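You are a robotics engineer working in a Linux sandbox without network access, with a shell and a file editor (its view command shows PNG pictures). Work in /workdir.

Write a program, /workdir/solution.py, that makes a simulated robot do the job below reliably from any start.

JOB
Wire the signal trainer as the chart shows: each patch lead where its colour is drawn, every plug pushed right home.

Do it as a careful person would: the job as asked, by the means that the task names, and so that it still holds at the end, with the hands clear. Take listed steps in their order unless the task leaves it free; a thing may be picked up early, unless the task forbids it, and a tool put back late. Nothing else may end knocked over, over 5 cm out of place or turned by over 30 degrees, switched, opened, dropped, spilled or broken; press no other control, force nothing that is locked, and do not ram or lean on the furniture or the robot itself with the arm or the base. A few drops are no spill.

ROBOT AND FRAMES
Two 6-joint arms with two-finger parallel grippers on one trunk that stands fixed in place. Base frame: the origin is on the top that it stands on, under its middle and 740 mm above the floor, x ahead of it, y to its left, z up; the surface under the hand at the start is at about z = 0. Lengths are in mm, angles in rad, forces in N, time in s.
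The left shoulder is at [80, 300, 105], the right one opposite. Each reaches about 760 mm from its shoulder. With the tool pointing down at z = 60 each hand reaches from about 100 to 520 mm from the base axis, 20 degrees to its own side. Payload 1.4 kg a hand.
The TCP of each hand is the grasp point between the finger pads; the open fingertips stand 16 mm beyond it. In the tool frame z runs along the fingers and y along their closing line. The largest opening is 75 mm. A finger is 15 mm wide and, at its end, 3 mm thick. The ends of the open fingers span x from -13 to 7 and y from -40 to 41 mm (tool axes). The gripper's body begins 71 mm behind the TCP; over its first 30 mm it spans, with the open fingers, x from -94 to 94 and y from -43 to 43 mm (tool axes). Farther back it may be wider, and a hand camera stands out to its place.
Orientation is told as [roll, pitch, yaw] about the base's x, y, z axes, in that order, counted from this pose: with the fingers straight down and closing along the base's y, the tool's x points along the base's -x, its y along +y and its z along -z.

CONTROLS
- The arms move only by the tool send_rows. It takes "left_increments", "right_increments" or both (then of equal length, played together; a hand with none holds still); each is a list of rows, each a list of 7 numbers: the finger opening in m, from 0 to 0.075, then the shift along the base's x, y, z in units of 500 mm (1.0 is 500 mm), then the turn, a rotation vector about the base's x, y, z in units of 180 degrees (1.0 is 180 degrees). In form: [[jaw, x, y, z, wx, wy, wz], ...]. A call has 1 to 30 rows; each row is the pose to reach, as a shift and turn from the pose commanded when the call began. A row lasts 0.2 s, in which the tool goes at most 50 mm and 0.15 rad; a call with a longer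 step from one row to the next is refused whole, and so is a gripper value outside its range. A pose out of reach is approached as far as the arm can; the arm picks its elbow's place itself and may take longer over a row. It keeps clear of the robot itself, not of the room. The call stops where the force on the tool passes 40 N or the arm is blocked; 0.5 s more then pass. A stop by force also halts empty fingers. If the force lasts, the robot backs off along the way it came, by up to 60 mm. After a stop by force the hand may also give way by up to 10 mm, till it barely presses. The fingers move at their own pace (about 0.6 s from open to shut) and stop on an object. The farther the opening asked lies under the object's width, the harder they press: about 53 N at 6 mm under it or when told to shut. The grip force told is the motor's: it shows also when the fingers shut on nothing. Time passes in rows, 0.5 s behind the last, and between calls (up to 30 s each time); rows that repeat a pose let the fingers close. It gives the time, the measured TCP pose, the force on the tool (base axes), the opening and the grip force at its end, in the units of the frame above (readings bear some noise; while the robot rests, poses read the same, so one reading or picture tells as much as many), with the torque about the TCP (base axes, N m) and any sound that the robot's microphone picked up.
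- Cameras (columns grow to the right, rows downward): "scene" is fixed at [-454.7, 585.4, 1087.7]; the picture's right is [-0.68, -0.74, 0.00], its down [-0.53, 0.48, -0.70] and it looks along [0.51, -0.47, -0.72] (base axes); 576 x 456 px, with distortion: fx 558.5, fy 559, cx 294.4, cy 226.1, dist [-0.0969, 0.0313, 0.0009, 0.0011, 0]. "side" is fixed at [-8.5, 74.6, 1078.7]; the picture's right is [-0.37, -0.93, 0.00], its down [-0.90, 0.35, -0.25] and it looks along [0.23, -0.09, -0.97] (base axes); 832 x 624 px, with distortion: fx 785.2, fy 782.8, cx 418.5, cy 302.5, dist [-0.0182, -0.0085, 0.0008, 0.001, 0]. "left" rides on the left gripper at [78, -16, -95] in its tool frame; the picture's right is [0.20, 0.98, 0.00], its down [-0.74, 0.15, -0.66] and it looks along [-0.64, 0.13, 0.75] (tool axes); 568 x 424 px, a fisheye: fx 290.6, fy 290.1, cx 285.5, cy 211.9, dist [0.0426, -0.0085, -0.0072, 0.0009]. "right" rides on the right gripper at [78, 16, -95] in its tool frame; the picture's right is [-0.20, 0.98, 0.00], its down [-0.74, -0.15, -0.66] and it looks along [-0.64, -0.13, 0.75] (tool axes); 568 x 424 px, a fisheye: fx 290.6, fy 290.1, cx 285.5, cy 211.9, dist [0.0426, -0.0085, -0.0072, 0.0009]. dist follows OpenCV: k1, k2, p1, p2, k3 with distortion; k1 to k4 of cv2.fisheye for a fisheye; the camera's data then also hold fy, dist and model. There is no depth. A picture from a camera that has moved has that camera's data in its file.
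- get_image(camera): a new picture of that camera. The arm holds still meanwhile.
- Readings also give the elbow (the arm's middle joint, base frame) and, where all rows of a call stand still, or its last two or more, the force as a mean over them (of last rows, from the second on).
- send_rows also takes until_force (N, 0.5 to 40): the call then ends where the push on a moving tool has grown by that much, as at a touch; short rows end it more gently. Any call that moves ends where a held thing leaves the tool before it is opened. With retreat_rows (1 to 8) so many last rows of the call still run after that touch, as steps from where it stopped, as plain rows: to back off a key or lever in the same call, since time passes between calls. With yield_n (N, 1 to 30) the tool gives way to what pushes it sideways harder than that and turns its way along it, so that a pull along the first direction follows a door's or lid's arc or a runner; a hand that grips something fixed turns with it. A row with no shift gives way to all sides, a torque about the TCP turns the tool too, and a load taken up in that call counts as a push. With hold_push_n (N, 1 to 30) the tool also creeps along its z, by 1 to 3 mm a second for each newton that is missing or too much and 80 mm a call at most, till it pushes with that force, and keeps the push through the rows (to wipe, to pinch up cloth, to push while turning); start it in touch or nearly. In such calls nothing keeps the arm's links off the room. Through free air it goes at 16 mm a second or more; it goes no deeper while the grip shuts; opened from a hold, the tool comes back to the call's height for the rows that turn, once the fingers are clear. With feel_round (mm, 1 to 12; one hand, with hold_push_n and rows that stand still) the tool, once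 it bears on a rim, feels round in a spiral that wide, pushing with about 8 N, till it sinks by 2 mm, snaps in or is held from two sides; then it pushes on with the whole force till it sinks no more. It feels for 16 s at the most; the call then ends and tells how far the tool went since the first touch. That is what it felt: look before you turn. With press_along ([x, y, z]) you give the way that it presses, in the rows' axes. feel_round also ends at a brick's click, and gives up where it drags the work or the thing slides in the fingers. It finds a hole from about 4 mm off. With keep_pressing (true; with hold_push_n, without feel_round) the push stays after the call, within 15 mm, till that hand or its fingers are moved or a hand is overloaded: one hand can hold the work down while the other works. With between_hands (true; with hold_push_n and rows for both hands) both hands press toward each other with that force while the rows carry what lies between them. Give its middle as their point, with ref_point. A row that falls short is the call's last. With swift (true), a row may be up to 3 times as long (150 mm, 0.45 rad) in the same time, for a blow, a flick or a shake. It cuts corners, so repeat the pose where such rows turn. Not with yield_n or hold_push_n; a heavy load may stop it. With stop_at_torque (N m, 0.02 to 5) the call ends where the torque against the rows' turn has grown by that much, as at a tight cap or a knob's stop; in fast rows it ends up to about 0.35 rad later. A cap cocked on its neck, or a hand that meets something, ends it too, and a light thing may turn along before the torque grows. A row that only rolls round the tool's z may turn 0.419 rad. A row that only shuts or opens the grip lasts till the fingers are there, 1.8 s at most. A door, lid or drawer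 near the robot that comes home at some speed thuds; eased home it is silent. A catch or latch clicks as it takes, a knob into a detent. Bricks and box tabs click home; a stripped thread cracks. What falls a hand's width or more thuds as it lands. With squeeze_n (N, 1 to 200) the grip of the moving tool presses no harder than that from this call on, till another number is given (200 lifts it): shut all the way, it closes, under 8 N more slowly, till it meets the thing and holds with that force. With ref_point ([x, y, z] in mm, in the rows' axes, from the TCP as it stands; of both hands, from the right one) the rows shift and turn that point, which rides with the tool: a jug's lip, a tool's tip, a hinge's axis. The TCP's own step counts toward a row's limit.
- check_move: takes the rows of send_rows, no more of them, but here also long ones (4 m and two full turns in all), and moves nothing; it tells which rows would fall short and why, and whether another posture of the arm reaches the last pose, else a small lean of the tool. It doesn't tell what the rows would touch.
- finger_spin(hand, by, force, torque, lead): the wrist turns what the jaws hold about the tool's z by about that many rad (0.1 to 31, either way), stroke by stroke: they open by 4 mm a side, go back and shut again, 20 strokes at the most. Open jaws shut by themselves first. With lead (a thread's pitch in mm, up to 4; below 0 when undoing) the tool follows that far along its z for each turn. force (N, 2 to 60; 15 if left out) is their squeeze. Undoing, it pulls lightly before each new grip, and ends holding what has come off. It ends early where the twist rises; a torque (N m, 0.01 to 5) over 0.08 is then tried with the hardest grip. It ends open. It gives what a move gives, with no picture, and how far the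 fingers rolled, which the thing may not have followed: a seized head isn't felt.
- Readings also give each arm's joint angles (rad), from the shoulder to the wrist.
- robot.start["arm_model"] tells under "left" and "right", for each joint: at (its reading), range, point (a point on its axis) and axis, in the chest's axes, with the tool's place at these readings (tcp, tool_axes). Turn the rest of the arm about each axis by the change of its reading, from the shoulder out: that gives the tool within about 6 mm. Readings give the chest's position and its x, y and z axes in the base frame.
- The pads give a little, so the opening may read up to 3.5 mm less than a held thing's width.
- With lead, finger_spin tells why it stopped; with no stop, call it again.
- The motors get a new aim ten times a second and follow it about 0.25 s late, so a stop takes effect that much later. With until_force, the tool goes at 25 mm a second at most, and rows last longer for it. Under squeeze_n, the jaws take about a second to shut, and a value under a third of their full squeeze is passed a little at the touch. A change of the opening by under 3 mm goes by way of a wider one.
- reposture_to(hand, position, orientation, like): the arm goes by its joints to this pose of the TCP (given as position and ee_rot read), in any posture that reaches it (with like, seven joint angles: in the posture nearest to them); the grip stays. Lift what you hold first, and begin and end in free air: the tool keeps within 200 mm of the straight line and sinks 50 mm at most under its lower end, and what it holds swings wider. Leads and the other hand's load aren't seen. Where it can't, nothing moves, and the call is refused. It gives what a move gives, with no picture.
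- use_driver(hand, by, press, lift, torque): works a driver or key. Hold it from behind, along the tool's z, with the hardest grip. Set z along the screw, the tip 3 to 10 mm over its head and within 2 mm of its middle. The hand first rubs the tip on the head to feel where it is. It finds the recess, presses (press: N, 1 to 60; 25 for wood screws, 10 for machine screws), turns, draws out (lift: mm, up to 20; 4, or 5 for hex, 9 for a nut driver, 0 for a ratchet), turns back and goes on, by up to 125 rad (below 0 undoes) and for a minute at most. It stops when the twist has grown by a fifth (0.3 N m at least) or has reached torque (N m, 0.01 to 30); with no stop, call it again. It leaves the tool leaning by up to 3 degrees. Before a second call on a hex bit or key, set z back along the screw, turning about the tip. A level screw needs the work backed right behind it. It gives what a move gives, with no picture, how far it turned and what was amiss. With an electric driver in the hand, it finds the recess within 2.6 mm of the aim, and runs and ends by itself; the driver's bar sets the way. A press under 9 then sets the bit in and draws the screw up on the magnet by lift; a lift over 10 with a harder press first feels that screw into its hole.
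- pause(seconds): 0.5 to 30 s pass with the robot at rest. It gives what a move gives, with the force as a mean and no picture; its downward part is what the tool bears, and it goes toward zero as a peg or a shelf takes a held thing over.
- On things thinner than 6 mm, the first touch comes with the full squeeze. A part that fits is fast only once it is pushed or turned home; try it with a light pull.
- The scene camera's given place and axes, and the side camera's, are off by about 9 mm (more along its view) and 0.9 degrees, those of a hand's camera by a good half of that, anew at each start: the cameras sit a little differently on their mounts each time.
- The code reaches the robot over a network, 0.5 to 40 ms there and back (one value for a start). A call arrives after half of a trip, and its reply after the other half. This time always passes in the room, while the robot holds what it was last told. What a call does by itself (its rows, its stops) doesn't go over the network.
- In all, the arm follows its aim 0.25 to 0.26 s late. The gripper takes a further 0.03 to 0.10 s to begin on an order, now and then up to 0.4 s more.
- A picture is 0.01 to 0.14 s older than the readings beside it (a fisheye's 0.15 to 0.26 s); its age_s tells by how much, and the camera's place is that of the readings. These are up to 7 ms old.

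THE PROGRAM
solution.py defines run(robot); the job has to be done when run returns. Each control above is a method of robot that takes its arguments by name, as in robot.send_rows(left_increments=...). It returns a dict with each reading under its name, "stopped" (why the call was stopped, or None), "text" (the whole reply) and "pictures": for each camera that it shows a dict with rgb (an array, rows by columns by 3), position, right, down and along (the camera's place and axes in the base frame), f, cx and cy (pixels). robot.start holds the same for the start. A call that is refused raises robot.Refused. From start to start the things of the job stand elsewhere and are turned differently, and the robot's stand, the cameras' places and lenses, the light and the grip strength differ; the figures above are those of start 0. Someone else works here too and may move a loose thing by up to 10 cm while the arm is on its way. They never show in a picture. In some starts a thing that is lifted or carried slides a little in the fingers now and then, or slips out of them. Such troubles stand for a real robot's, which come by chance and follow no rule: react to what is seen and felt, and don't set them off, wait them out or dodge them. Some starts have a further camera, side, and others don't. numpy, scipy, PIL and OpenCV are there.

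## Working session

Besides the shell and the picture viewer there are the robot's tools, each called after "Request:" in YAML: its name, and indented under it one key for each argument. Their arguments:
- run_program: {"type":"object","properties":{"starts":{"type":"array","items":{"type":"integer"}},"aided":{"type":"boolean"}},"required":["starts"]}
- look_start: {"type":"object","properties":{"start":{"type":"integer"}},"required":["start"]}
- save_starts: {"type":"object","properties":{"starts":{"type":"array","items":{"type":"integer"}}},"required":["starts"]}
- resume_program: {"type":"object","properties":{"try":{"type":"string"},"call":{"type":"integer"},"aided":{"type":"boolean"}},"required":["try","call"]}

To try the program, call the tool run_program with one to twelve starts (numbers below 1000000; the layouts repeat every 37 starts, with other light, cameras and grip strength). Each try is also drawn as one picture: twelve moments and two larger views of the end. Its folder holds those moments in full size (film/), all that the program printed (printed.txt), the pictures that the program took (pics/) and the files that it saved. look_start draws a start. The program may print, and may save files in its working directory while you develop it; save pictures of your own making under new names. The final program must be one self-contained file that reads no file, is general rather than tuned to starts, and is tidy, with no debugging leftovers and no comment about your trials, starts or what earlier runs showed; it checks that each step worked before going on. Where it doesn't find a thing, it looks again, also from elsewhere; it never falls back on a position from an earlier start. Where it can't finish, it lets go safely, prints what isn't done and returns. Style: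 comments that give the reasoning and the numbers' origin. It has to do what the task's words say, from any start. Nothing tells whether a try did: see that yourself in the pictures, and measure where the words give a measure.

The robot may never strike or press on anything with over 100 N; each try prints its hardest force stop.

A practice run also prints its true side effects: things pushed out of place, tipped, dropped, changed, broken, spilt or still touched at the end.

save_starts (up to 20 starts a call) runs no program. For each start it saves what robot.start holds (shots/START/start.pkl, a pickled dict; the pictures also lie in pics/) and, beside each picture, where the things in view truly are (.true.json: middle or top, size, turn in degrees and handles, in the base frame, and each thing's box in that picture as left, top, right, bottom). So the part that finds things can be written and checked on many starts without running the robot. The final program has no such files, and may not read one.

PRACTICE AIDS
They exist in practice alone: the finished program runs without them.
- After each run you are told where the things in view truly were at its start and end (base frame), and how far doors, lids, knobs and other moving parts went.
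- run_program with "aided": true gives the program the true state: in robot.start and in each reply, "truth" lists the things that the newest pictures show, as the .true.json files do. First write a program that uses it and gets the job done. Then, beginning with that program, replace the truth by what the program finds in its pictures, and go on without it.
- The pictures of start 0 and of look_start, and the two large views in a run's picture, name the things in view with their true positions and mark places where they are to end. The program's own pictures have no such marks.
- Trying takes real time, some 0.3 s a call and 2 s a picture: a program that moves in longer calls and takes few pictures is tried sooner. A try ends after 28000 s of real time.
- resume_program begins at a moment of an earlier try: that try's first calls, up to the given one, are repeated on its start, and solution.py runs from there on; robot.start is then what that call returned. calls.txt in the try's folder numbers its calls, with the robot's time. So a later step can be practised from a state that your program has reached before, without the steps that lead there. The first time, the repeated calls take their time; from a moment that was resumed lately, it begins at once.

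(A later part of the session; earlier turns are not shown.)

```bash
cd /workdir && cat src/h_job.py
```

```text
# ---------------------------------------------------------------- the job

Sighting = collections.namedtuple('Sighting', 'quality pose sure floor clutter')
Plan = collections.namedtuple('Plan', 'cost arm plug grasp tether socket slant')


# The mouth takes the pin from 1.5 mm off. Across the line of sight the tip is known to 0.8 mm;
# along it, these are the places (mm) that it tries.
ASIDE = 0, 0, 2.2, -2.2, 0, 4.4, -4.4, 1.1, -1.1, 6.6, -6.6


def upright(grip, slack=0.):
    """Whether a plug is held so that its pin shows and the hand can set it upright over the panel."""
    return 6 * DEG - slack < grip[3] < 36 * DEG + slack


def holding(arm):
    """Whether the fingers hold a plug's body: 12 mm across its sides, 16 across its corners."""
    return 9.5 < arm.width < 16.8


class Job(Workplace):

    def __init__(self, robot):
        super().__init__(robot)
        self.seen = {}                  # colour: poses in which its loose plugs were last seen
        self.hints = {}                 # colour: where to search first
        self.tried = collections.defaultdict(list)      # colour: where a plug was taken in vain
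        self.failures = collections.Counter()           # colour: setbacks since its last plug went in
        self.tangled = set()            # colours whose second plug is better laid out anew
        self.blocked = set()            # sockets that are to be freed of a cable
        self.checked = set()            # sockets whose plugs have been seen right home since they were touched
        self.mended = collections.Counter()             # socket: how often its plug was seated anew
        self.crossed = {}               # socket: colour of the cable that was seen lying on it
        self.wrung = {colour: [0.] for colour in HUES}          # colour: the twists that its lead has had
        self.colour = self.taken = None                 # the lead in work, and how its plug was taken

    def bare(self, colour):
        return [socket for socket in self.wiring[colour] if socket not in self.bench.seated]

    def filled(self, colour):
        return [socket for socket in self.wiring[colour] if socket in self.bench.seated]

    def takers(self, colour):
        """The arms that can fill any socket that a lead still needs."""
        return [arm for arm in self.workers
                if all(self.bench.slant_for(arm, socket) for socket in self.bare(colour))] or self.workers

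    # ------------------------------------------------------------ finding a plug

    def in_reach_of_lead(self, colour, points):
        """Whether a loose plug can lie at these points, given where the lead's other end is."""
        filled = self.filled(colour)
        middle, reach = (SOCKETS[filled[0]], Tether.LENGTH) if filled else (MIDDLE, 480)
        return norm(self.bench.local(points) - middle) < reach

    def plugs_in(self, view, colour, earlier=None):
        """The loose plugs of a colour in this view, the plainest first.

        A plug that is not plainly flat is only placed for sure with an earlier view from elsewhere.
        """
        bench, (x, y), starts = self.bench, np.round(view.t[:2]), []
        sights = [(v, colour_layers(v, colour) * np.dstack([v.sight] + [v.sight * 0 + 1] * 3)) for v in (view, earlier) if v]
        for floor in (0., TOP):
            spots = grid(x - 330, x + 330, y - 330, y + 330, 1., floor + 6)
            filled = smooth(sample(sights[0][1], view.project(spots))[..., 0], 3)
            middles = spots[::3, ::3][(filled[::3, ::3] > .6) & (smooth(filled, 15)[::3, ::3] < .7)]
            middles = middles[(bench.floor(middles) == floor) & self.in_reach_of_lead(colour, middles)]
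            middles = middles[bench.shown(view.t, middles)]
            starts += [(start, floor) for start in (plug_candidates(*sights[0], middles) if len(middles) else ())]
        found, clutter = [], Clutter(bench, [v for v, _ in sights])
        for start, floor in starts:
            pose, quality = fit_plug(sights[:1], start, floor, .05)
            sure = quality > .76 and floor == 0
            if not sure:
                pose, quality = max([(pose, quality), fit_plug(sights[:1], pose, floor, .7)], key=lambda fit: fit[1])
            if not sure and earlier and quality > .35:
                # It may hang higher up on the same line of sight.
                ray = view.t - pose[:3]
                both = max((fit_plug(sights, pose + np.r_[lift * ray / ray[2], 0, 0, 0], floor, 1.) for lift in (0, 8, 20)),
                           key=lambda fit: fit[1])
                if both[1] > max(.5 if floor else .4, .7 * quality):
                    (pose, quality), sure = both, True
            # On the panel, seated plugs, cables and print can pass for a lying plug in any one view.
            if floor == 0 or (bench.shown(view.t, pose[None, :3])[0] and (sure or not earlier)
                              and quality > (.68 if colour == 'white' else .52)):
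                found.append(Sighting(quality, pose, sure, floor, clutter))
        found.sort(key=lambda plug: .3 * (plug.floor > 0 and not plug.sure) - plug.quality - .1 * plug.sure)
        found = [plug for i, plug in enumerate(found) if all(norm(plug.pose[:3] - o.pose[:3]) > 11.5 for o in found[:i])]
        DBG.plugs(self, view, colour, found)  #DBG
        # Plugs fit by 0.5 to 0.9; cables, print and shadows stay under 0.45.
        return [plug for plug in found if plug.quality > (.42 if plug.sure else .48)]

    def outlooks(self, spots):
        """Postures all over the bench, as (arm, motor angles, price, how well each spot shows)."""
        bench = self.bench
        targets = bench.world(grid(-250, 71, -300, 301, 80.).reshape(-1, 3))
        for arm in self.workers:
            lens = arm.mount.at(*arm.camera())
            lens.arm, lens.width = arm, SHUT
            sight = cv2.erode(open_sight(lens), np.ones((41, 41)), borderValue=0)
            for target in targets[[norm(spots - target).min() < 70 for target in targets]]:
                q, cost = bench.viewpoints(arm, target, (210, 260), 135, tilts=(-30, -15, 0, 15))
                for i in np.argsort(cost + 2 * bench.random.random(len(q)))[:3]:
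                    if cost[i] < np.inf:
                        p, R = arm.place(q[i])
                        eye = p + R @ lens.t
                        shows = sample(sight, lens.project((spots - p) @ R)) * ramp(norm(spots - eye), 380, 260)
                        shows[shows > 0] *= bench.shown(eye, spots[shows > 0])
                        yield arm, q[i], cost[i], shows

    def search(self, colour):
        """Yields the plugs seen in one view after another, each showing the most that has not been seen yet."""
        bench = self.bench
        spots = bench.world(grid(-400, 260, -420, 421, 16.).reshape(-1, 3))
        spots[:, 2] = bench.floor(spots) + 6
        spots = spots[self.in_reach_of_lead(colour, spots) & (bench.clearance(spots) > 3)]
        # Likely places are where the plug was last known to be, and near the trainer.
        unseen = ((.15 + ramp(norm(spots - self.hints.get(colour, bench.t)), 200, 0))
                  * (1 + 2 * ramp(box_distance(bench.local(spots), *CASE), 120, 0)))
        outlooks = list(self.outlooks(spots))
        for _ in range(min(12, len(outlooks))):
            arm, q, _, shows = outlooks.pop(np.argmax([
                shows @ unseen / (1 + .15 * cost + .1 * norm(q - arm.q) + .3 * (arm is not self.active))
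                for arm, q, cost, shows in outlooks]))
            arm.jaw = SHUT
            with contextlib.suppress(Setback):
                self.travel(arm, q, 135, hold=2)
                view = self.look(arm)
                unseen *= 1 - .85 * shows
                yield self.plugs_in(view, colour)

    def jinx(self, colour, plug):
        """A surcharge for each time that taking a plug from there came to nothing."""
        return sum(3.5 for at in self.tried[colour] if norm(at - plug.pose[:3]) < 28)

    def plan(self, colour, loyalty):
        """The cheapest way to take one of the plugs seen, turn it and bring it over a socket, or None.

        A change of arms is priced at `loyalty`.
        """
        bench, plugs, plans = self.bench, self.seen[colour], []
        # The nearer free socket comes first, so that the lead's other end is not dragged along.
        socket, other = sorted(self.wiring[colour], key=lambda i: (
            i in bench.seated, norm(bench.world(SOCKETS[i]) - plugs[0].pose[:3])))
        fixed = other in bench.seated
        for arm in self.workers:
            for slant in filter(None, [bench.slant_for(arm, socket)]):
                for plug in [plug for plug in plugs[:2] if plug.floor <= plugs[0].floor]:
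                    at = plug.pose[:3]
                    anchor = bench.world(SOCKETS[other]) + 45 * UP if fixed else at - 120 * heading(plug.pose[3])
                    # Of two plugs, the one on the socket's side leaves the other uncovered.
                    covers = max(unit(o.pose[:3] - at) @ unit(bench.world(SOCKETS[socket]) - at) for o in plugs)
                    extra = (1.5 * ramp(covers, 0, .4) + loyalty * (arm is not self.active)
                             + 12 * ramp(plug.quality, .7, .4) + self.jinx(colour, plug))
                    grasps = sorted((grasp for opening in OPENINGS for grasp in bench.grasps(arm, plug, opening)),
                                    key=lambda grasp: grasp.cost)
                    for way in (1, -1):
                        for grasp in [grasp for grasp in grasps if grasp.grip[3] * way > 0][:1]:
                            if plans and grasp.cost + extra > min(plan.cost for plan in plans):
                                continue
                            tether = Tether(arm, arm.solve(grasp.p, grasp.R), way, anchor, fixed)
                            for pivot, _, p, R, _ in bench.pivots(arm, grasp.grip, slant, at, tether)[:1]:
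                                insertion = bench.insertions(arm, socket, [slant], tether.after(arm.solve(p, R)))[0][0]
                                plans.append(Plan(extra + grasp.cost + pivot + insertion, arm, plug, grasp, tether, socket, slant))
        DBG.say('plans', *['%s %s %.1f/%.1f' % (p.arm.hand, 'MP'[int(p.grasp.grip[3] > 0)], p.grasp.cost, p.cost) for p in plans])  #DBG
        return min(plans, key=lambda plan: plan.cost, default=None)

    def approach(self, colour):
        """Finds a loose plug and looks at it from close by till its pose is sure.

        Returns the plug and the plan for it, if there is one.
        """
        views, search = [], filter(None, self.search(colour))
        for attempt in range(9):
            if not self.seen.get(colour):
                self.seen[colour], views = next(search, None), []
            if not self.seen[colour]:
                raise Lost('no loose %s plug was found' % colour)
            plan = self.plan(colour, 3. if views else .4)
            plug = plan.plug if plan else self.seen[colour][0]
            at = plug.pose[:3]
            arm = plan.arm if plan else min(self.workers, key=lambda arm: norm(at - arm.kin.base))
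            views = [view for view in views if view.arm is arm and norm(view.t - at) < 260]
            if views and (plug.sure or len(views) > 2) or attempt > 7:
                self.hints[colour] = at
                return plug, plan
            arm.jaw = OPENINGS[0]
            view = self.look_at(arm, at, (150, 170, 200), plug.floor + 45, unlike=views,
                                near=plan and arm.solve(plan.grasp.p, plan.grasp.R))
            self.seen[colour] = self.plugs_in(view, colour, views[-1] if views else None) if view else []
            views += [view] if view else []

    # ------------------------------------------------------------ taking and turning it

    def hover(self, arm, plug, grasp):
        """Brings the open fingers over a plug and looks once more.

        Returns the grasp, moved with the plug, or None if the plug is not there any more.
        """
        bench, (_, p, R, _, arm.jaw) = self.bench, grasp
        # The way down passes the trainer's edge, so it keeps aside if that is near.
        aside = np.vstack([0 * UP, 7 * heading(np.arange(8) * np.pi / 4)])
        room = bench.room(arm, arm.solve(p + aside[:, None] + np.array([[30], [50]]) * UP, R), arm.jaw, plug.floor)
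        self.travel(arm, arm.solve(p + 30 * UP + aside[np.argmax(np.minimum(room.min(1), 9) - norm(aside) / 20)], R), hold=2)
        view = self.look(arm)
        layers = colour_layers(view, self.colour)
        if not bench.shown(view.t, plug.pose[None, :3])[0]:
            return grasp

        def outline(x, blur):
            poses = plug.pose + x @ np.eye(6)[[0, 1, 3]]
            return plug_fit(view, layers, poses[:, :3], plug_axes(poses), blur,
                            lambda points: sample(view.sight, view.project(points)))

        def fit(doubt):
            def score(x, blur):
                support, length = outline(x, blur)
                return support - .2 * length - ((x / doubt) ** 2).sum(1)
            x = optimise(score, np.zeros(3), doubt)
            return np.divide(*np.add(outline(x[None], 1.5), [[0], [10]]))[0], x
        # The hand may have brushed the cable on its way; a plug that has moved far must show plainly.
        quality, x = fit(np.array([3, 3, .15]))
        if quality < .7 * plug.quality:
            quality, x = max((quality, x), fit(np.array([8, 8, .25])), key=lambda found: found[0])
        DBG.say('over it', x * [1, 1, 1 / DEG], 'q %.2f of %.2f' % (quality, plug.quality))  #DBG
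        DBG.box(view, plug.pose + x @ np.eye(6)[[0, 1, 3]], 'over')  #DBG
        if quality < np.interp(norm(x[:2]), [6, 9], [.5, .75]) * plug.quality or norm(x[:2]) > 16 or abs(x[2]) > 25 * DEG:
            return None
        at, swing = plug.pose[:3], turn(2, x[2])
        moved = grasp._replace(p=at + vec(x[0], x[1], 0) + swing @ (p - at), R=swing @ R)
        q = arm.solve(moved.p, moved.R)
        return moved if arm.kin.margin(q) > .02 and bench.room(arm, q, arm.jaw, plug.floor) > -2 else grasp

    def lower(self, arm, plug, grasp):
        """Lowers the open fingers about a plug, till their tips are on the floor if it lies there."""
        _, p, R, _, opening = grasp
        touch = p + (tip_drop(R, opening) - tip_drop(R, 12)) * UP
        arm.follow(np.vstack([arm.straight(touch + 17 * UP, R), arm.solve(touch + 7 * UP, R)]), step=7)
        DBG.say('down', arm.pose[0] - touch, arm.force)  #DBG
        for beyond in np.array([8, 8, 14]) * (p[2] - tip_drop(R, 12) < plug.floor + 4):
            if arm.force[2] > 9:        # going down freely, friction shows as 2 to 4 N
                break
            arm.glide(touch - beyond * UP, R, step=7)
            DBG.say('down', arm.pose[0] - touch, arm.force)  #DBG
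            if (arm.pose[0] - touch)[2] < 3:
                break
        if (arm.pose[0] - touch)[2] > 5.5:
            raise Setback('the fingers came down on something')
< truncated lines 252-658 >
...Returns those whose plugs stand proud. A squeezed cable lifts a plug by as little as 1 mm,
        which only tells together with that cable being seen at its foot.
        """
        bench, views = self.bench, []
        shown, rises, aimed = collections.defaultdict(list), collections.defaultdict(list), collections.Counter()
        cables = dict.fromkeys(sockets, np.zeros((2, len(BRIGHT), 1)))

        def touched(i):
            """For each colour, the chance that its cable lies at the plug: 0.78 by one view, 0.89 by three."""
            return ((cables[i][0] + .4) / (cables[i][1] + .8)).max(1)

        def doubtful(i):
            sure = len(rises[i]) > 2 or len(rises[i]) == 2 and max(rises[i]) <= PROUD
            maybe = .75 < touched(i).max() < .88 and max(rises[i], default=0) > .7
            return aimed[i] < 3 and (maybe or not sure or max(shown[i], default=0) < .6)

        def proud(i):
            if touched(i).max() > .88:
                return not rises[i] or np.median(rises[i]) > (.8 if self.mended[i] < 2 else PROUD)
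            # The white plug's shaded edge makes it seem 0.5 mm higher.
            return (len(rises[i]) > (touched(i).max() < .75)
                    and sorted(rises[i])[(len(rises[i]) - 1) // 3] > PROUD + .5 * (sockets[i] == 'white'))
        while any(map(doubtful, sockets)):
            socket = min(filter(doubtful, sockets), key=lambda i: len(rises[i]) + aimed[i])
            aimed[socket] += 1
            target = bench.world(SOCKETS[socket])
            arm = min(self.workers, key=lambda arm: norm(target - arm.kin.base) + 150 * (arm is not self.active))
            arm.jaw = SHUT
            view = self.look_at(arm, target, (220, 250), 155, unlike=views, tilts=(-35, -25, -15))
            views += [view] if view else []
            placed = view and self.place_view(view)
            if placed:
                layers = all_layers(placed)
                for i, rise in self.rises(placed, layers, sockets).items():
                    rises[i].append(rise)
                for i, colour in sockets.items():
                    cables[i] = cables[i] + foot_cables(placed, layers, i, colour)
                    if sample(placed.sight, placed.project(SOCKETS[i] + np.outer([0, 26], UP))).all():
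                        shown[i].append(standing(placed, layers[colour], i))
        DBG.say('== EXAMINED', len(views), {i: (int(max(shown[i], default=-.1) * 10), np.array(rises[i]).tolist(), BRIGHT[touched(i).argmax()][0] + '%d' % (100 * touched(i).max())) for i in sockets})  #DBG
        for i, colour in sockets.items():
            # The black cable does not show against a collar; only the white lead comes after it.
            self.crossed[i] = (BRIGHT[touched(i).argmax()] if touched(i).max() > .75
                               else 'black' if colour == 'white' else None)
            if max(shown[i], default=0) > .7:
                bench.seated[i] = colour
            elif len(shown[i]) > 2 and max(shown[i]) < .45:
                bench.seated.pop(i, None)
        return [i for i in sockets if i in bench.seated and proud(i)]

    def holds(self, socket, angle=0.):
        """Ways to grip a seated plug by its sides and turn it by an angle, as (price, arm, camera side, slant)."""
        bench, swing = self.bench, np.linspace(0, angle, 1 + int(abs(angle) / .25))
        for arm, quarter, slant in itertools.product(self.workers, range(4), np.arange(12, 31, 3) * DEG):
            side = bench.yaw + bench.twists.get(socket, 0.) + quarter * np.pi / 2
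            ways = bench.insertions(arm, socket, [slant], sides=side + swing, opening=24)
            if len(ways) == len(swing):
                yield ways[-1][0] + 2 * (arm is not self.active), arm, side, slant

    def grip_seated(self, socket, arm, side, slant):
        """Grips a seated plug; returns the socket's mouth and the grip."""
        body, grip = (COLLAR_HEIGHT + HALF_BODY[0]) * UP, PAD + GRIP_BACK * vec(np.sin(slant), 0, np.cos(slant))
        R, arm.jaw = tool_axes(side, -slant), 24.
        self.travel(arm, arm.solve(self.bench.world(SOCKETS[socket]) + body + 40 * UP - R @ grip, R), hold=2)
        mouth, up = self.sight_socket(self.look(arm), socket)
        R = exp_rot(np.cross(UP, up)) @ R
        p = mouth + body - R @ grip
        for _ in range(3):
            arm.glide(p, R, step=7)
            DBG.say('about it', arm.pose[0] - p, arm.force)  #DBG
            if norm(arm.pose[0] - p) < 3.5 or arm.force[2] > 9:
                break
        if norm(arm.pose[0] - p) > 7:
            raise Setback('the fingers did not get about the plug')
        arm.grip(0., squeeze_n=200)
        DBG.say('gripped it', arm.width)  #DBG
        if not holding(arm):
            raise Setback('the fingers missed the plug')
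        p, R = arm.pose
        return mouth, np.r_[(mouth + body - p) @ R * [1, 0, 1], slant]

    def unplug(self, socket):
        """Pulls a seated plug just out; returns arm, camera side, mouth and axes."""
        ways = sorted(self.holds(socket), key=lambda way: way[0])
        if not ways:
            raise Setback('the plug in socket %s cannot be gripped' % LABELS[socket])
        _, arm, side, slant = ways[0]
        mouth, arm.held = self.grip_seated(socket, arm, side, slant)
        mouth, R = self.felt(arm, mouth)
        if not self.withdraw(arm, mouth):
            arm.held = None
            raise Setback('the plug does not come out')
        del self.bench.seated[socket]
        return arm, side, mouth, R

    def wring(self, crossed):
        """Turns a plug of the lead whose cable lies on a socket, best the nearer one.

        A twisted lead lies down on the panel in a loop that springs back whenever it is swept
        aside; with another twist, the loop lies elsewhere.
        """
        colour = self.crossed[crossed]
        twists = self.wrung[colour]
        ways = [(price + norm(SOCKETS[socket] - SOCKETS[crossed]) / 12 + abs(twists[-1] + angle)
                 + 8 * ramp(abs(twists[-1] + angle - np.array(twists)), 120 * DEG, 0).sum(), socket, angle, *way)
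                for socket in self.filled(colour) for angle in np.array([-120, -90, -60, 60, 90, 120]) * DEG
                for price, *way in self.holds(socket, angle)]
        if not ways:
            raise Setback('no plug of the %s lead can be turned' % colour)
        _, socket, angle, arm, side, slant = min(ways, key=lambda way: way[0])
        DBG.say('== WRING', colour, socket, arm.hand, angle / DEG, 'side', wrap(side - self.bench.yaw) / DEG, slant / DEG)  #DBG
        mouth, grip = self.grip_seated(socket, arm, side, slant)
        p, R = arm.pose
        # Aimed 2 mm low, the hand keeps the plug down; if the plug is fast, the soft wrist tells.
        for swing in turn(2, np.linspace(0, angle, 9)[1:]):
            arm.glide(mouth + swing @ (p - mouth) - 2 * UP, swing @ R, step=8, touching=True)
            DBG.say('swing', arm.pose[0] - mouth - swing @ (p - mouth), (abs(arm.aim - arm.q) * 1e3).round(), arm.force, arm.width)  #DBG
            if arm.stopped or abs(arm.aim - arm.q)[5] > .1:
                break
        twists.append(twists[-1] + wrap(bearing(arm.pose[1][:, 1]) - bearing(R[:, 1])))
        self.bench.twists[socket] = bearing(arm.pose[1][:, 1]) - self.bench.yaw
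        self.checked.discard(socket)
        arm.held, arm.sounds = grip, ''
        self.press(arm, mouth, [14])
        arm.play([arm.q], touching=True)
        self.let_go(arm)

    def unblock(self, socket):
        """Looks which cable lies on a bare socket, and moves it."""
        self.examine({socket: self.colour})
        if self.crossed[socket]:
            self.wring(socket)

    def reseat(self, socket):
        """Frees the cable that is pinched under a plug."""
        DBG.say('== RESEAT', socket)  #DBG
        arm, side, mouth, R = self.unplug(socket)
        self.stir(arm, mouth, R, 26)
        arm.glide(mouth + 7 * UP - R @ held_tip(arm.held), R, hold=2)
        self.seat(arm, socket, side, (mouth, R))

    def open_spot(self, arm):
        """A place for the free end of the lead in work, clear in all recent views."""
        clutters = [Clutter(self.bench, [view]) for view in self.recent]
        return self.bench.open_spot(arm, (self.filled(self.colour) + self.bare(self.colour))[0],
                                    lambda points: np.max([clutter(points) for clutter in clutters], 0),
                                    self.takers(self.colour))

    def rehang(self, colour):
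        """Pulls out a lead's only seated plug, lifts the whole lead, lays its free end down in the
        open and seats the plug again."""
        DBG.say('== REHANG', colour)  #DBG
        bench = self.bench
        self.tangled.discard(colour)
        self.examine({socket: colour for socket in self.wiring[colour]})
        if len(self.filled(colour)) != 1:
            return
        socket, spot = self.filled(colour)[0], self.open_spot(self.active or self.workers[-1])
        arm, _, mouth, _ = self.unplug(socket)
        self.seen[colour], self.hints[colour], self.tried[colour] = [], spot, []
        # With its plugs the lead hangs down 390 mm; it has to clear the arches of the others.
        self.travel(arm, bench.over(arm, mouth, (500, 470, 440), arm.q), 140)
        DBG.outside(self)  #DBG
        for place, heights in ((spot, (500, 470, 440)), (spot, (330, 300)), ((spot + mouth) / 2, (230, 200))):
            if self.advance(arm, [bench.over(arm, place, heights, arm.q)]):
                raise Setback('the lead is caught')
            DBG.say('hang', bench.local(place), bench.local(arm.pose[0]), arm.q * 100)  #DBG
            DBG.outside(self)  #DBG
        self.insert(arm, socket)

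    def recover(self):
        """After a setback: lays a held plug down and lets go. Where it was taken is best, as the way
        back unwinds its cable."""
        arm = self.active
        if arm is None:
            return
        arm.play([arm.q], touching=True, hold=0)
        for taken in (self.taken, None) if arm.held is not None and holding(arm) else ():
            with contextlib.suppress(Setback):
                p, R = (taken.p, taken.R) if taken else arm.place(self.bench.over(arm, self.open_spot(arm), (45, 60), arm.q))
                self.travel(arm, arm.solve(p + UP * max(8, 8 - (p + R @ held_tip(arm.held))[2]), R))
                break
        if arm.held is not None:
            self.hints[self.colour] = arm.pose[0] * [1, 1, 0]
        self.let_go(arm)

    # ------------------------------------------------------------ the whole job

    def attempt(self, colour, step, subject):
        """Runs one step of the work on a lead. After a setback, the hands are left free for the next."""
        DBG.check(self, colour)  #DBG
        self.colour, self.bench.restless = colour, 1.5 * min(self.failures[colour], 2)
        try:
            if self.shaken:
                self.locate_trainer()
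            return step(subject)
        # A refused call, an empty choice or a degenerate fit is a setback like any other.
        except (Setback, self.robot.Refused, LookupError, ValueError) as setback:
            DBG.setback(self, setback)  #DBG
            self.failures[colour] += 1
            if isinstance(setback, Lost) or self.failures[colour] % 4 == 3:
                self.tangled.add(colour)
            self.shaken = True
            self.checked.clear()
            self.recover()

    def in_time(self):
        return max(arm.reply['time'] for arm in self.arms) < 4200

    def wire(self, views):
        for colour in self.wiring:
            for view in views:
                self.seen[colour] = [plug for plug in self.plugs_in(view, colour) if plug.floor == 0]
                if self.seen[colour]:
                    break
        self.connect_all()

    def connect_all(self):
        """Works until an examination finds every plug home; a stubborn lead is put off till the next round."""
        # Leads go first whose sockets lie where the others' slack will fall: in the middle of the
        # back row if one arm works from straight ahead, of the front row if two work from the sides.
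        # The black and the white one are the hardest to see on the panel and go last.
        heap = vec(-15 if len(self.workers) == 1 else -67, 0, TOP)
        order = sorted(self.wiring, key=lambda colour: (
            GREYS.index(colour) if colour in GREYS else -1, norm(SOCKETS[list(self.wiring[colour])] - heap).sum()))
        sockets = {socket: colour for colour in order for socket in self.wiring[colour]}
        for patience in range(5, 100, 4):
            for colour in order:
                while self.bare(colour) and self.failures[colour] < patience and self.in_time():
                    tangled = colour in self.tangled and self.filled(colour)
                    self.attempt(colour, self.rehang if tangled else self.connect, colour)
                    while self.blocked:
                        self.attempt(colour, self.unblock, self.blocked.pop())
            if len(self.bench.seated) == len(sockets):
                unchecked = {socket: colour for socket, colour in sockets.items() if socket not in self.checked}
                proud = self.attempt(order[0], self.examine, unchecked)
                if proud is not None:
                    self.checked |= self.bench.seated.keys() - proud
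                    if all(socket in self.checked or socket in proud and self.mended[socket] > 6 for socket in sockets):
                        return
                for socket in proud or ():
                    if self.mended[socket] and self.crossed[socket] and self.in_time():
                        self.attempt(sockets[socket], self.wring, socket)
                    if self.in_time():
                        self.mended[socket] += 1
                        self.attempt(sockets[socket], self.reseat, socket)
            if not self.in_time():
                return

    def finish(self):
        """Takes the hands clear and tells what is left undone."""
        DBG.say('== DONE', len(self.bench.seated), 't', DBG.robot.t)  #DBG
        with contextlib.suppress(Setback):
            if self.active:
                self.park(self.active)
        undone = ['the %s plug is not in %s' % (colour, LABELS[i]) for colour in self.wiring for i in self.bare(colour)]
        undone += ['the plug in %s was not seen right home' % LABELS[i] for i in self.bench.seated.keys() - self.checked]
        undone += ['the %s hand is not clear' % arm.hand for arm in self.arms if arm is self.active]
        print('Not done: ' + '; '.join(undone or ['no lead is plugged in']) if undone or not self.wiring
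              else 'All leads are plugged in as the chart shows.')


def run(robot):
    robot = DBG.begin(robot)  #DBG
    job = Job(robot)
    try:
        job.wire(job.prepare())
    except (Setback, robot.Refused) as setback:
        print('Stopped:', setback)
    job.finish()
```

```bash
cd /workdir && sed -n 250,470p src/h_job.py
```

```text
        if (arm.pose[0] - touch)[2] > 5.5:
            raise Setback('the fingers came down on something')

    def relocate(self, colour, plug):
        """Takes a hemmed-in plug as it can be had and lays it down in the open."""
        bench, at, options = self.bench, plug.pose[:3], []
        filled, takers = self.filled(colour), self.takers(colour)
        anchor = bench.world(SOCKETS[filled[0]]) if filled else at - 120 * heading(plug.pose[3])
        for arm in self.workers:
            grasp = bench.any_grasp(arm, plug)
            for price, *way in bench.clearings(arm, plug, grasp, anchor, takers)[:1] if grasp.cost < np.inf else ():
                options.append((2 * grasp.cost + price + 2 * (arm is not self.active), arm, grasp, *way))
        if not options:
            raise Lost('the %s plug lies where the hands cannot get at it' % colour)
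        price, arm, grasp, p, R, laid = min(options, key=lambda option: option[0])
        DBG.say('== MOVE', colour, arm.hand, 'cost', grasp.cost, price, 'at', bench.local(at), 'to', bench.local(laid.pose[:3]), 'open', grasp.opening, 'along', (grasp.p + grasp.R @ PAD - at) @ plug_axes(plug.pose)[:, 0])  #DBG
        self.seen[colour] = [plug._replace(sure=False)]
        grasp = self.hover(arm, plug, grasp) or self.failures[colour] % 2 and grasp
        if not grasp:
            return
        self.lower(arm, plug, grasp)
        arm.play([arm.q], touching=True, hold=0)
        arm.grip(0., squeeze_n=25)
        arm.glide(grasp.p + 20 * UP, grasp.R, step=10)
        DBG.say('got', arm.width, arm.squeeze)  #DBG
        if arm.width < 1.5 and arm.squeeze < 10:        # the cable right behind the plug reads as no width, but will do
            raise Setback('the fingers missed the plug')
        self.travel(arm, arm.solve(p + 18 * UP, R), 45)
        arm.glide(p + 2 * UP, R, step=7)
        self.let_go(arm)
        self.seen[colour] = [laid]

    def close_lightly(self, arm):
        """Shuts the fingers with 4 N, while the shoulder takes the load off their tips."""
        ease, eased = np.array([0, -.5, 0, 0, 0, 0]) * PLAY, 0
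        arm.send([arm.q + ease], touching=True)
        arm.grip(14.5, squeeze_n=200)   # too narrow for the plug to stand on its edge
        for _ in range(8):
            arm.grip(0., squeeze_n=4)
            if arm.squeeze > 9 and arm.width > 9:   # a grip can be made harder but not lighter
                arm.grip(14.8, squeeze_n=200)
            elif arm.width > 12.5 and eased < 3:    # the fingertips still rub on the table
                arm.send([arm.q + arm.lag + ease], touching=True)
                eased += 1
            else:
                break

    def rolled(self, arm, plug, grasp):
        """Yields a grasp, then the same with the hand rolled by 22 degrees to either side, as far as there is room."""
        yield grasp
        axis, across = heading(plug.pose[3]), heading(plug.pose[3] + np.pi / 2)
        present = np.arctan(grasp.R[2, 1] / (grasp.R[:, 1] @ across))
        for roll in np.array([22, -22]) * DEG * (1 if np.sin(4 * plug.pose[5]) >= 0 else -1):
            R = exp_rot((roll - present) * axis) @ grasp.R
            p = grasp.p + (grasp.R - R) @ PAD * [1, 1, 0] + (tip_drop(R, 12) - tip_drop(grasp.R, 12)) * UP
            q = arm.solve(p, R)
            if abs(roll - present) > 8 * DEG and arm.kin.margin(q) > .02 and self.bench.room(arm, q, 22, plug.floor) > -2:
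                arm.grip(22., squeeze_n=200)
                yield grasp._replace(p=p, R=R, opening=22.)

    def take(self, arm, plug, grasp):
        """Grips a lying plug so lightly that it can still be turned between the pads.

        Its cable may hold it rolled; gripped by two edges it would slip out later.
        """
        self.seen[self.colour] = [other._replace(sure=False) for other in self.seen[self.colour] if other is not plug]
        for grasp in self.rolled(arm, plug, grasp):
            self.lower(arm, plug, grasp)
            self.close_lightly(arm)
            DBG.say('gripped', arm.pose[0] - grasp.p, arm.width, arm.squeeze)  #DBG
            if arm.width < 13.2:
                break
        if not 9.5 < arm.width < 13.2:
            raise Setback('the plug was not gripped by its sides')
        arm.held, self.taken = grasp.grip, grasp
        arm.glide(grasp.p + 30 * UP, grasp.R, hold=2)
        if arm.squeeze > 10 or not holding(arm):
            raise Setback('the plug was not gripped by its body')
        DBG.grip(self, arm)  #DBG

    def pivot(self, arm, goal):
        """Pushes the pin against a wall of the trainer while the hand swings over it.

        Returns whether the hand went as it should with the pin on the wall.
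        """
        way = np.sign(goal - arm.held[3])       # the plug ends about 4 degrees short of the hand's swing
        for _, push, p, R, grips in self.bench.pivots(arm, arm.held, goal + way * 3 * DEG, arm.pose[0], arm.tether)[:1]:
            before = p[0] - 12 * push
            self.travel(arm, arm.solve(before, R[0]), 75)
            if abs(arm.pose[0][2] - before[2]) > 2.5:
                arm.glide(before, R[0], step=5)
            q, tips, lag, leads = arm.solve(p, R), held_tip(grips), arm.lag, []
            for change in np.diff(q, axis=0, prepend=[arm.q]):
                lag = np.where(abs(change) > .003, PLAY * np.sign(change), lag)
                leads.append(lag)
            # The plug turns at 1 to 5 N; more would force the pin over the wall's edge. The push
            # starts low and grows by what the hand is left behind, at 4 mm a newton in the soft wrist.
            force = 1.
            for stage in [(0, 1, 2), (3, 4), (5, 6), (7,)] + [(8,)] * 7:
                arm.play([arm.pushing(p[i], R[i], force * push, tips[i]) + leads[i] for i in stage], step=6, touching=True)
                i = stage[-1]
                short = p[i] + R[i] @ PAD - arm.pose[0] - arm.pose[1] @ PAD
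                DBG.say('pivot', i, force, 'short', short @ push, short[2], arm.width, arm.squeeze)  #DBG
                if arm.stopped or i == 8 and (short @ push < 2 or force == 5.5):
                    break
                force = np.clip(force + min(2., .2 * short @ push), 0, 5.5)
            if short @ push > 18:
                raise Setback('the hand was held back from the wall')
            # Turned toward the camera, it also slides about 5 mm deeper in between the fingers.
            slide = 4.2 * max(goal - arm.held[3], 0)
            arm.held = turned(arm.held, [goal - way * np.clip(short @ push, -6, 15) / 40])[0] - [0, 0, slide, 0]
            self.stand_back(arm, push)
            DBG.say('pivoted at', self.bench.local(p[-1]), 'wound, spare', np.array(arm.tether.along(arm.q[None]))[1:, 0] / [DEG, 1])  #DBG
            return abs(short @ push) < 5 and force > 1.2
        raise Setback('no wall is in reach to turn the plug against')

    def stand_back(self, arm, push):
        """Leaves the wall and, if there is room, tips the hand till the plug shows against the table."""
        p, R = arm.pose
        back, tilt = combos([20., 45.], np.array([0, 15, 30]) * DEG)
        p, R = p - back[:, None] * push + 12 * UP, R @ turn(1, tilt)
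        behind = p + 110 * unit(apply(R, held_tip(arm.held) - arm.mount.t))
        cost = (self.bench.cost(arm, arm.solve(p, R)[:, None], 12, tether=arm.tether) + tilt + back / 100
                + 2 * ramp(self.bench.clearance(behind), 20, -10))
        best = cost.argmin()
        arm.play([arm.q, *arm.straight(p[best], R[best])], step=15, hold=2)

    def inspect(self, arm, doubt, distance_doubt=2., trust=10., least=5.):
        """Looks at the held plug and corrects its grip, which may be `doubt` off.

        One picture tells little about the tip's distance from the camera, so this has its own
        doubt. A fit needs `least` mm of outline, and one of a quite different slant `trust` mm more
        than the expected. Returns the view and the outline: about 45 mm, or less if black or white.
        """
        if not holding(arm):
            raise Setback('the plug slipped from the fingers')
        view, before = self.look(arm), arm.held
        lens, layers = view.at(*arm.camera()), colour_layers(view, self.colour)

        def fit(guess, doubt, distance_doubt):
            def score(x, blur):
                support, length = plug_fit(lens, layers, *held_plug(x), blur, lambda at: past_fingers(lens.t, at, 12))
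                farther = norm(held_tip(x) - lens.t) - norm(held_tip(guess) - lens.t)
                return (support - .2 * length - 2 * (((x - guess) / doubt) ** 2).sum(-1)
                        - 2 * (farther / distance_doubt) ** 2)
            grip = optimise(score, guess, 1.3 * doubt, size=300)
            return score(grip[None], 1.5)[0], grip
        near = fit(before, doubt, distance_doubt)
        far = max((fit(guess, np.array([3.5, .7, 3.5, 8 * DEG]), 4.) for guess in turned(before, np.arange(-60, 101, 20) * DEG)),
                  key=lambda fit: fit[0])
        score, grip = far if far[0] > max(near[0] + trust, 10) else near
        arm.held = grip if score > least else before
        DBG.held(self, arm, view, self.colour, before, lens, (near[0], far[0], far[1][3] / DEG))  #DBG
        return view, score

    # ------------------------------------------------------------ plugging it in

    def place_view(self, view):
        """A view in the trainer's frame, placed by the panel's print; None if cables hide that."""
        return self.print.register(view.within(self.bench.t, self.bench.R))

    def sight_socket(self, view, socket):
        """Where the socket's mouth lies in the arm's own coordinates, and which way is truly up."""
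        bench, expected = self.bench, self.bench.world(SOCKETS[socket])
        placed = self.place_view(view) or self.print.register(self.print.search(view.within(bench.t, bench.R)))
        if placed is None:              # the calibration alone is good to 2 mm
            DBG.say('no print')  #DBG
            return expected, UP
        mouth = view.t + view.R @ placed.R.T @ (SOCKETS[socket] - placed.t)
        self.shaken |= norm(mouth - expected) > 6
        if norm(mouth - expected) > 20:
            raise Setback('the trainer has been moved')
        DBG.sight(self, view, placed, socket, mouth)  #DBG
        return mouth, view.R @ placed.R.T @ UP

    def depth(self, arm, mouth):
        """How far the pin's tip is under the socket's mouth."""
        p, R = arm.pose
        return (mouth - p - R @ held_tip(arm.held))[2]

    def felt(self, arm, mouth):
        """The socket's mouth and the tool's axes as they are while the pin is in it."""
        p, R = arm.pose
        return np.r_[(p + R @ held_tip(arm.held))[:2], mouth[2]], R

    def bear(self, arm, pose, rise, force):
        """Aims the hand `rise` mm higher than it is, on the upright through a pose, with an upward force on top."""
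        goal, R = np.r_[pose[0][:2], arm.pose[0][2] + rise], pose[1]
        lead = PLAY * np.clip((arm.solve(goal + 5 * np.sign(rise) * UP, R) - arm.solve(goal, R)) / .003, -1, 1)
        arm.play([arm.pushing(goal, R, force * UP, held_tip(arm.held)) + lead], step=5, touching=True)

    def press(self, arm, mouth, forces):
        """Pushes the plug straight down where it stands, with one force after another till it has snapped."""
        pose = arm.pose
        for force in forces:
            snapped = 'snap' in arm.sounds
            self.bear(arm, pose, -2, -force)
            DBG.say('press', force, arm.pose[0] + arm.pose[1] @ held_tip(arm.held) - mouth, arm.force, arm.sounds)  #DBG
            if snapped:
                break
        return self.depth(arm, mouth)

    def peck(self, arm, aim, R, height):
        """Lowers the pin's tip onto a point, and on till it bears with about 7 N; returns its depth."""
        tip = held_tip(arm.held)
        arm.glide(aim + height * UP - R @ tip, R, step=5)
        change = arm.align(tip, aim)
        start = arm.q + arm.lag - PLAY * [0, 0, 0, 1, 1, 0]
        end, lever = start.copy(), abs(arm.kin.jacobian(arm.q, tip)[2, 1])
        end[1] = arm.q[1] + change[1] + PLAY[1] + 7 * lever / STIFFNESS[1] + .005 / lever
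        arm.send(np.linspace(start, end, 9), touching=True)
        DBG.say('peck', norm(change[3:5]) * 190, arm.pose[0] + arm.pose[1] @ tip - aim, arm.force)  #DBG
        return self.depth(arm, aim)

    def caught(self, arm):
        """Whether the pin is in a hole: then the hand cannot be swayed even when it has been raised a little."""
        self.bear(arm, arm.pose, 5, 0)
        (p, R), tip, places = arm.pose, held_tip(arm.held), []
        for force in (2.5, -2.5, 0):
            arm.play([arm.pushing(p, R, force * unit(R[:, 1] * [1, 1, 0]), tip)], touching=True)
            places.append(arm.pose[0] + arm.pose[1] @ tip)
```

```bash
cd /workdir && sed -n 470,662p src/h_job.py; sed -n 150,200p dev.py
```

```text
            places.append(arm.pose[0] + arm.pose[1] @ tip)
        DBG.say('sway', norm(places[0] - places[1]))  #DBG
        return norm(places[0] - places[1]) < 8

    def push_home(self, arm, mouth):
        """Pushes until the plug snaps home; returns whether its pin is in the socket at all.

        If it jams, it is gripped anew, as the socket has it. If it still resists, a cable is under
        its shoulder, and more force would only hide that.
        """
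        for attempt in range(2):
            depth = self.press(arm, mouth, (12, 14, 16, 18, 20))
            arm.play([arm.q], touching=True)
            if 'snap' in arm.sounds:
                return True
            DBG.stuck(self, arm, mouth)  #DBG
            # The arm gives 4 mm at this force; the socket's springs begin 11 mm down.
            inside = depth > 11 and (attempt or self.caught(arm))
            if depth > 25 or depth > 17 and not inside:
                self.withdraw(arm, mouth)
                raise Setback('the plug gave way in the fingers')
            if attempt or not inside or 'snap' in arm.sounds:
                return inside
            arm.grip(17.)
            arm.grip(0.)

    def rises(self, placed, layers, sockets):
        """{socket: how far its plug stands proud}, for those of {socket: colour} that a view shows well."""
        seats = {i: seat_of(seat_fit(placed, layers, i, colour), self.bench.twists.get(i, 0.)) for i, colour in sockets.items()}
        DBG.say('rises', *['%d:%.1f/%d' % (i, rise, plain * 100) for i, (plain, _, rise) in seats.items() if plain > .1])  #DBG
        # Much more than a cable's thickness is no rise, but a loop of the same colour before the plug.
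        return {i: rise for i, (plain, _, rise) in seats.items() if plain > .25 and rise < 5.5}

    def stands_proud(self, arm, socket):
        """Opens the fingers and looks at the plug: it also snaps with a cable under its shoulder."""
        DBG.home(self, arm, self.colour, socket)  #DBG
        self.bench.twists[socket] = bearing(arm.pose[1][:, 1]) - self.bench.yaw
        arm.grip(24., squeeze_n=200)
        placed = self.place_view(self.look(arm))
        rises = self.rises(placed, all_layers(placed), {socket: self.colour}) if placed else {}
        return PROUD + .5 * (self.colour == 'white') < rises.get(socket, 0) < 3.9

    def withdraw(self, arm, mouth):
        """Pulls the pin out, no higher than it must; the socket's springs hold it from 11 mm down.

        Returns whether it came; if not, it is pushed back in.
        """
        pose, force = arm.pose, 6. * (self.depth(arm, mouth) > 11)
        for _ in range(10):
            depth = self.depth(arm, mouth)
            if depth < -1.5:
                break
            self.bear(arm, pose, 3 if depth > 11 else depth + 4, force)
            DBG.say('pull', force, self.depth(arm, mouth), arm.force)  #DBG
            # Beyond 24 N the trainer may slide.
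            force = 0. if self.depth(arm, mouth) < min(depth - 3, 11) else min(force + 4, 24)
        if self.depth(arm, mouth) < 3:
            return True
        arm.sounds = ''
        self.press(arm, mouth, (12, 15, 18))
        arm.play([arm.q], touching=True)
        return False

    def stir(self, arm, mouth, R, reach):
        """Sweeps a cable off a socket, in four strokes outward with the pin's tip just over the panel.

        An arch that the plug's shoulder has carried down slips off and springs up beside it.
        """
        bench, tip, height = self.bench, R @ held_tip(arm.held), 2.5
        DBG.say('== STIR', reach)  #DBG
        for way in heading(bench.random.uniform(0, 2 * np.pi) + np.array([0, 2, 1, 3]) * np.pi / 2):
            spots = mouth + np.linspace(5, reach, 8)[:, None] * way
            free = ((bench.room(arm, arm.solve(spots - tip, R), 12, TOP, arm.held) > -2)
                    & (box_distance(bench.local(spots) * [1, 1, .5], *CASE) < -5))
            far = spots[max(np.cumprod(free).sum() - 1, 0)]
            arm.follow(arm.solve(np.array([spots[0], far, far, spots[0]]) + height * UP - tip, R), step=9, touching=True)
            height = np.clip(height + .7 * (2.5 + self.depth(arm, mouth)), -1, 6)
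            DBG.say('stroke', far - mouth, 'end', arm.pose[0] + arm.pose[1] @ held_tip(arm.held) - mouth, arm.force)  #DBG

    def leave_in(self, arm, socket):
        DBG.say('== SEATED', self.colour, socket)  #DBG
        self.bench.seated[socket] = self.colour
        self.let_go(arm)

    def seat(self, arm, socket, side, felt=None):
        """From just over a socket: finds it with the pin's tip, pushes the plug home and lets go.

        Where the pin has just been in the socket, the place it has `felt` is better than any picture.
        """
        distance_doubt, misses, blocks, doubts, stirs = 2., 0, 0, 0, int(bool(felt))
        while misses < len(ASIDE):
            if felt and holding(arm):
                (mouth, R), aside = felt, 0
            else:
                # Against the white panel, a faint outline of the white plug is seldom the true one.
                view, outline = self.inspect(arm, np.array([2, .6, 2, 4 * DEG]), distance_doubt,
                                             30. if misses < 2 else 20., 22. if self.colour == 'white' else 5.)
                if not upright(arm.held, 6 * DEG) or outline < 4 and self.colour not in GREYS:
                    raise Setback('the plug turned in the fingers')
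                mouth, up = self.sight_socket(view, socket)
                R, aside = exp_rot(np.cross(UP, up)) @ tool_axes(side, -arm.held[3]), ASIDE[misses]
            arm.sounds = ''
            touch = self.peck(arm, mouth + aside * heading(side), R, 6 if stirs else 9)
            # On the panel the tip sinks by no more than 1.5 mm under the firmer push.
            inside = self.press(arm, mouth, [10]) > min(touch + 2.5, 8) and self.push_home(arm, mouth)
            if 'snap' in arm.sounds:
                if not self.stands_proud(arm, socket) or doubts == 2:
                    return self.leave_in(arm, socket)
                DBG.say('== PROUD', self.colour, socket)  #DBG
                arm.grip(0.)
                inside, doubts = True, doubts + 1
            elif not inside:
                misses += not felt
                if touch > -7:
                    # The tip stood on the panel, and that tells how far from the camera it is.
                    ray, distance_doubt = unit(held_tip(arm.held) - arm.camera()[0]), .2
                    arm.held = arm.held + np.r_[ray * np.clip(touch - 1, -5, 7) / (R @ ray)[2], 0]
            mouth, R = (felt := inside and self.felt(arm, mouth)) or (mouth, R)
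            if not self.withdraw(arm, mouth) and inside:
                return self.leave_in(arm, socket)       # the last examination will judge it
            blocks += inside or touch < -7
            if blocks > 3:
                self.blocked.add(socket)
                break
            if inside or touch < -7 or misses % 4 == 3:
                self.stir(arm, mouth, R, (20, 30, 40)[stirs % 3])
                distance_doubt, stirs = 2., stirs + 1
            # Once a cable has been in the way, the plug stays low, where it cannot get over it again.
            arm.glide(mouth + (7 if stirs else 20) * UP - R @ held_tip(arm.held), R, hold=2)
        raise Setback('the plug did not go into socket %s' % LABELS[socket])

    def insert(self, arm, socket):
        """Carries the upright plug to a socket and seats it."""
        bench = self.bench
        for _, side, _ in bench.insertions(arm, socket, arm.held[3:], arm.tether, middle=arm.held[:3])[:1]:
            R = tool_axes(side, -arm.held[3])
            p = bench.world(SOCKETS[socket]) + 20 * UP - R @ held_tip(arm.held)
            self.travel(arm, arm.solve(p, R), 140, hold=2)
            DBG.say('hover', bench.local(arm.pose[0]) - bench.local(p), 'side', (side - bench.yaw) / DEG, 'wound, spare', arm.tether and np.array(arm.tether.along(arm.q[None]))[1:, 0] / [DEG, 1])  #DBG
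            if norm(arm.pose[0] - p) > 16:
                raise Setback('the cable holds the hand back')
            return self.seat(arm, socket, side)
        raise Setback('the hand cannot hold the plug over socket %s' % LABELS[socket])

    def let_go(self, arm):
        arm.held = arm.tether = self.taken = None
        arm.grip(24., squeeze_n=200)
        arm.follow(self.lifted(arm, arm.q, min(arm.pose[0][2] + 45, 135)), step=12)

    def connect(self, colour):
        """Puts one loose plug of a lead into one of its sockets."""
        moves = doubts = 0
        while True:
            plug, plan = self.approach(colour)
            if plan and plan.grasp.cost + self.jinx(colour, plug) < (7, 10, 15, 99)[moves]:
                DBG.say('== PLAN', colour, plan.socket, plan.arm.hand, 'cost', plan.grasp.cost, plan.cost, 'slant', plan.grasp.grip[3] / DEG, 'at', self.bench.local(plug.pose[:3]), 'open', plan.grasp.opening, 'roll', plan.grasp.R[2, 1] / DEG)  #DBG
                # If a plug does not show well from right above twice over, the fingers will tell.
                grasp = self.hover(plan.arm, plug, plan.grasp) or doubts and plan.grasp
                if grasp:
                    break
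                doubts += 1
            elif moves < 3:
                self.relocate(colour, plug)
                moves += 1
            else:
                raise Lost('the %s plug lies where the hands cannot take it' % colour)
        arm = plan.arm
        self.tried[colour].append(plug.pose[:3])
        self.take(arm, plug, grasp)
        arm.tether = plan.tether
        for _ in range(3):
            smooth_swing = self.pivot(arm, plan.slant)
            plain = self.inspect(arm, np.array([3, .7, 3, 7 * DEG]), trust=10. * smooth_swing)[1] > 15
            if (upright(arm.held) and (plain or smooth_swing)
                    and self.bench.insertions(arm, plan.socket, arm.held[3:], middle=arm.held[:3])):
                break
        else:
            raise Setback('the plug did not turn upright')
        arm.grip(0., squeeze_n=200)
        self.insert(arm, plan.socket)
        self.failures[colour], self.tried[colour] = 0, []
        self.tangled.discard(colour)

    # ------------------------------------------------------------ checking and mending

    def examine(self, sockets):
        """Looks at {socket: colour} from several sides and notes which have their plug.

        Returns those whose plugs stand proud. A squeezed cable lifts a plug by as little as 1 mm,
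        which only tells together with that cable being seen at its foot.
        """
        bench, views = self.bench, []
        shown, rises, aimed = collections.defaultdict(list), collections.defaultdict(list), collections.Counter()
    return upgrade(W)
Sighting.__new__.__defaults__=(0.,None)
Plan.__new__=staticmethod(lambda c,*a:tuple.__new__(c,a[:7]))

CAP=2300
class Cap(BaseException): pass
_run=run
def run(robot):
    try: _run(robot)
    except Cap: pass
import traceback
def _guard(f):
    def g(self,*a):
        try: return f(self,*a)
        except (Setback,LookupError,ValueError): raise
        except Exception:
            DBG.say('BUG',traceback.format_exc()[-900:]); raise Setback('bug')
    return g
for _n in ('connect','rehang','reseat','examine','locate_trainer','wring','unblock'): setattr(Job,_n,_guard(getattr(Job,_n)))
def upgrade(W):
    b=W.bench
    if not hasattr(W,'tried'):
        W.tried=collections.defaultdict(list); W.tangled=set(); W.proud=None; W.taken=None; W.recent=collections.deque(maxlen=10); W.shaken=False
        b.twists={}; W.edges=[(vec(e[0],e[1],0),e[2]) for e in b.edges]; W.place_trainer(*b.t[:2],b.yaw)
        for a in W.arms: a.kin.range[2,0]=.6
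    if not hasattr(W,'wrung'): W.wrung={c:[0.] for c in HUES}; W.crossed={}; W.blocked=set()
    if not hasattr(W,'checked'): W.checked=set(); W.mended=collections.Counter()
    if isinstance(W.print.marks,np.ndarray):
        P=W.print; Q=Print.__new__(Print); Q.plan=lambda v:np.ma.array(P.ink); Print.__init__(Q,[0]); del Q.plan; W.print=Q
    return W
```

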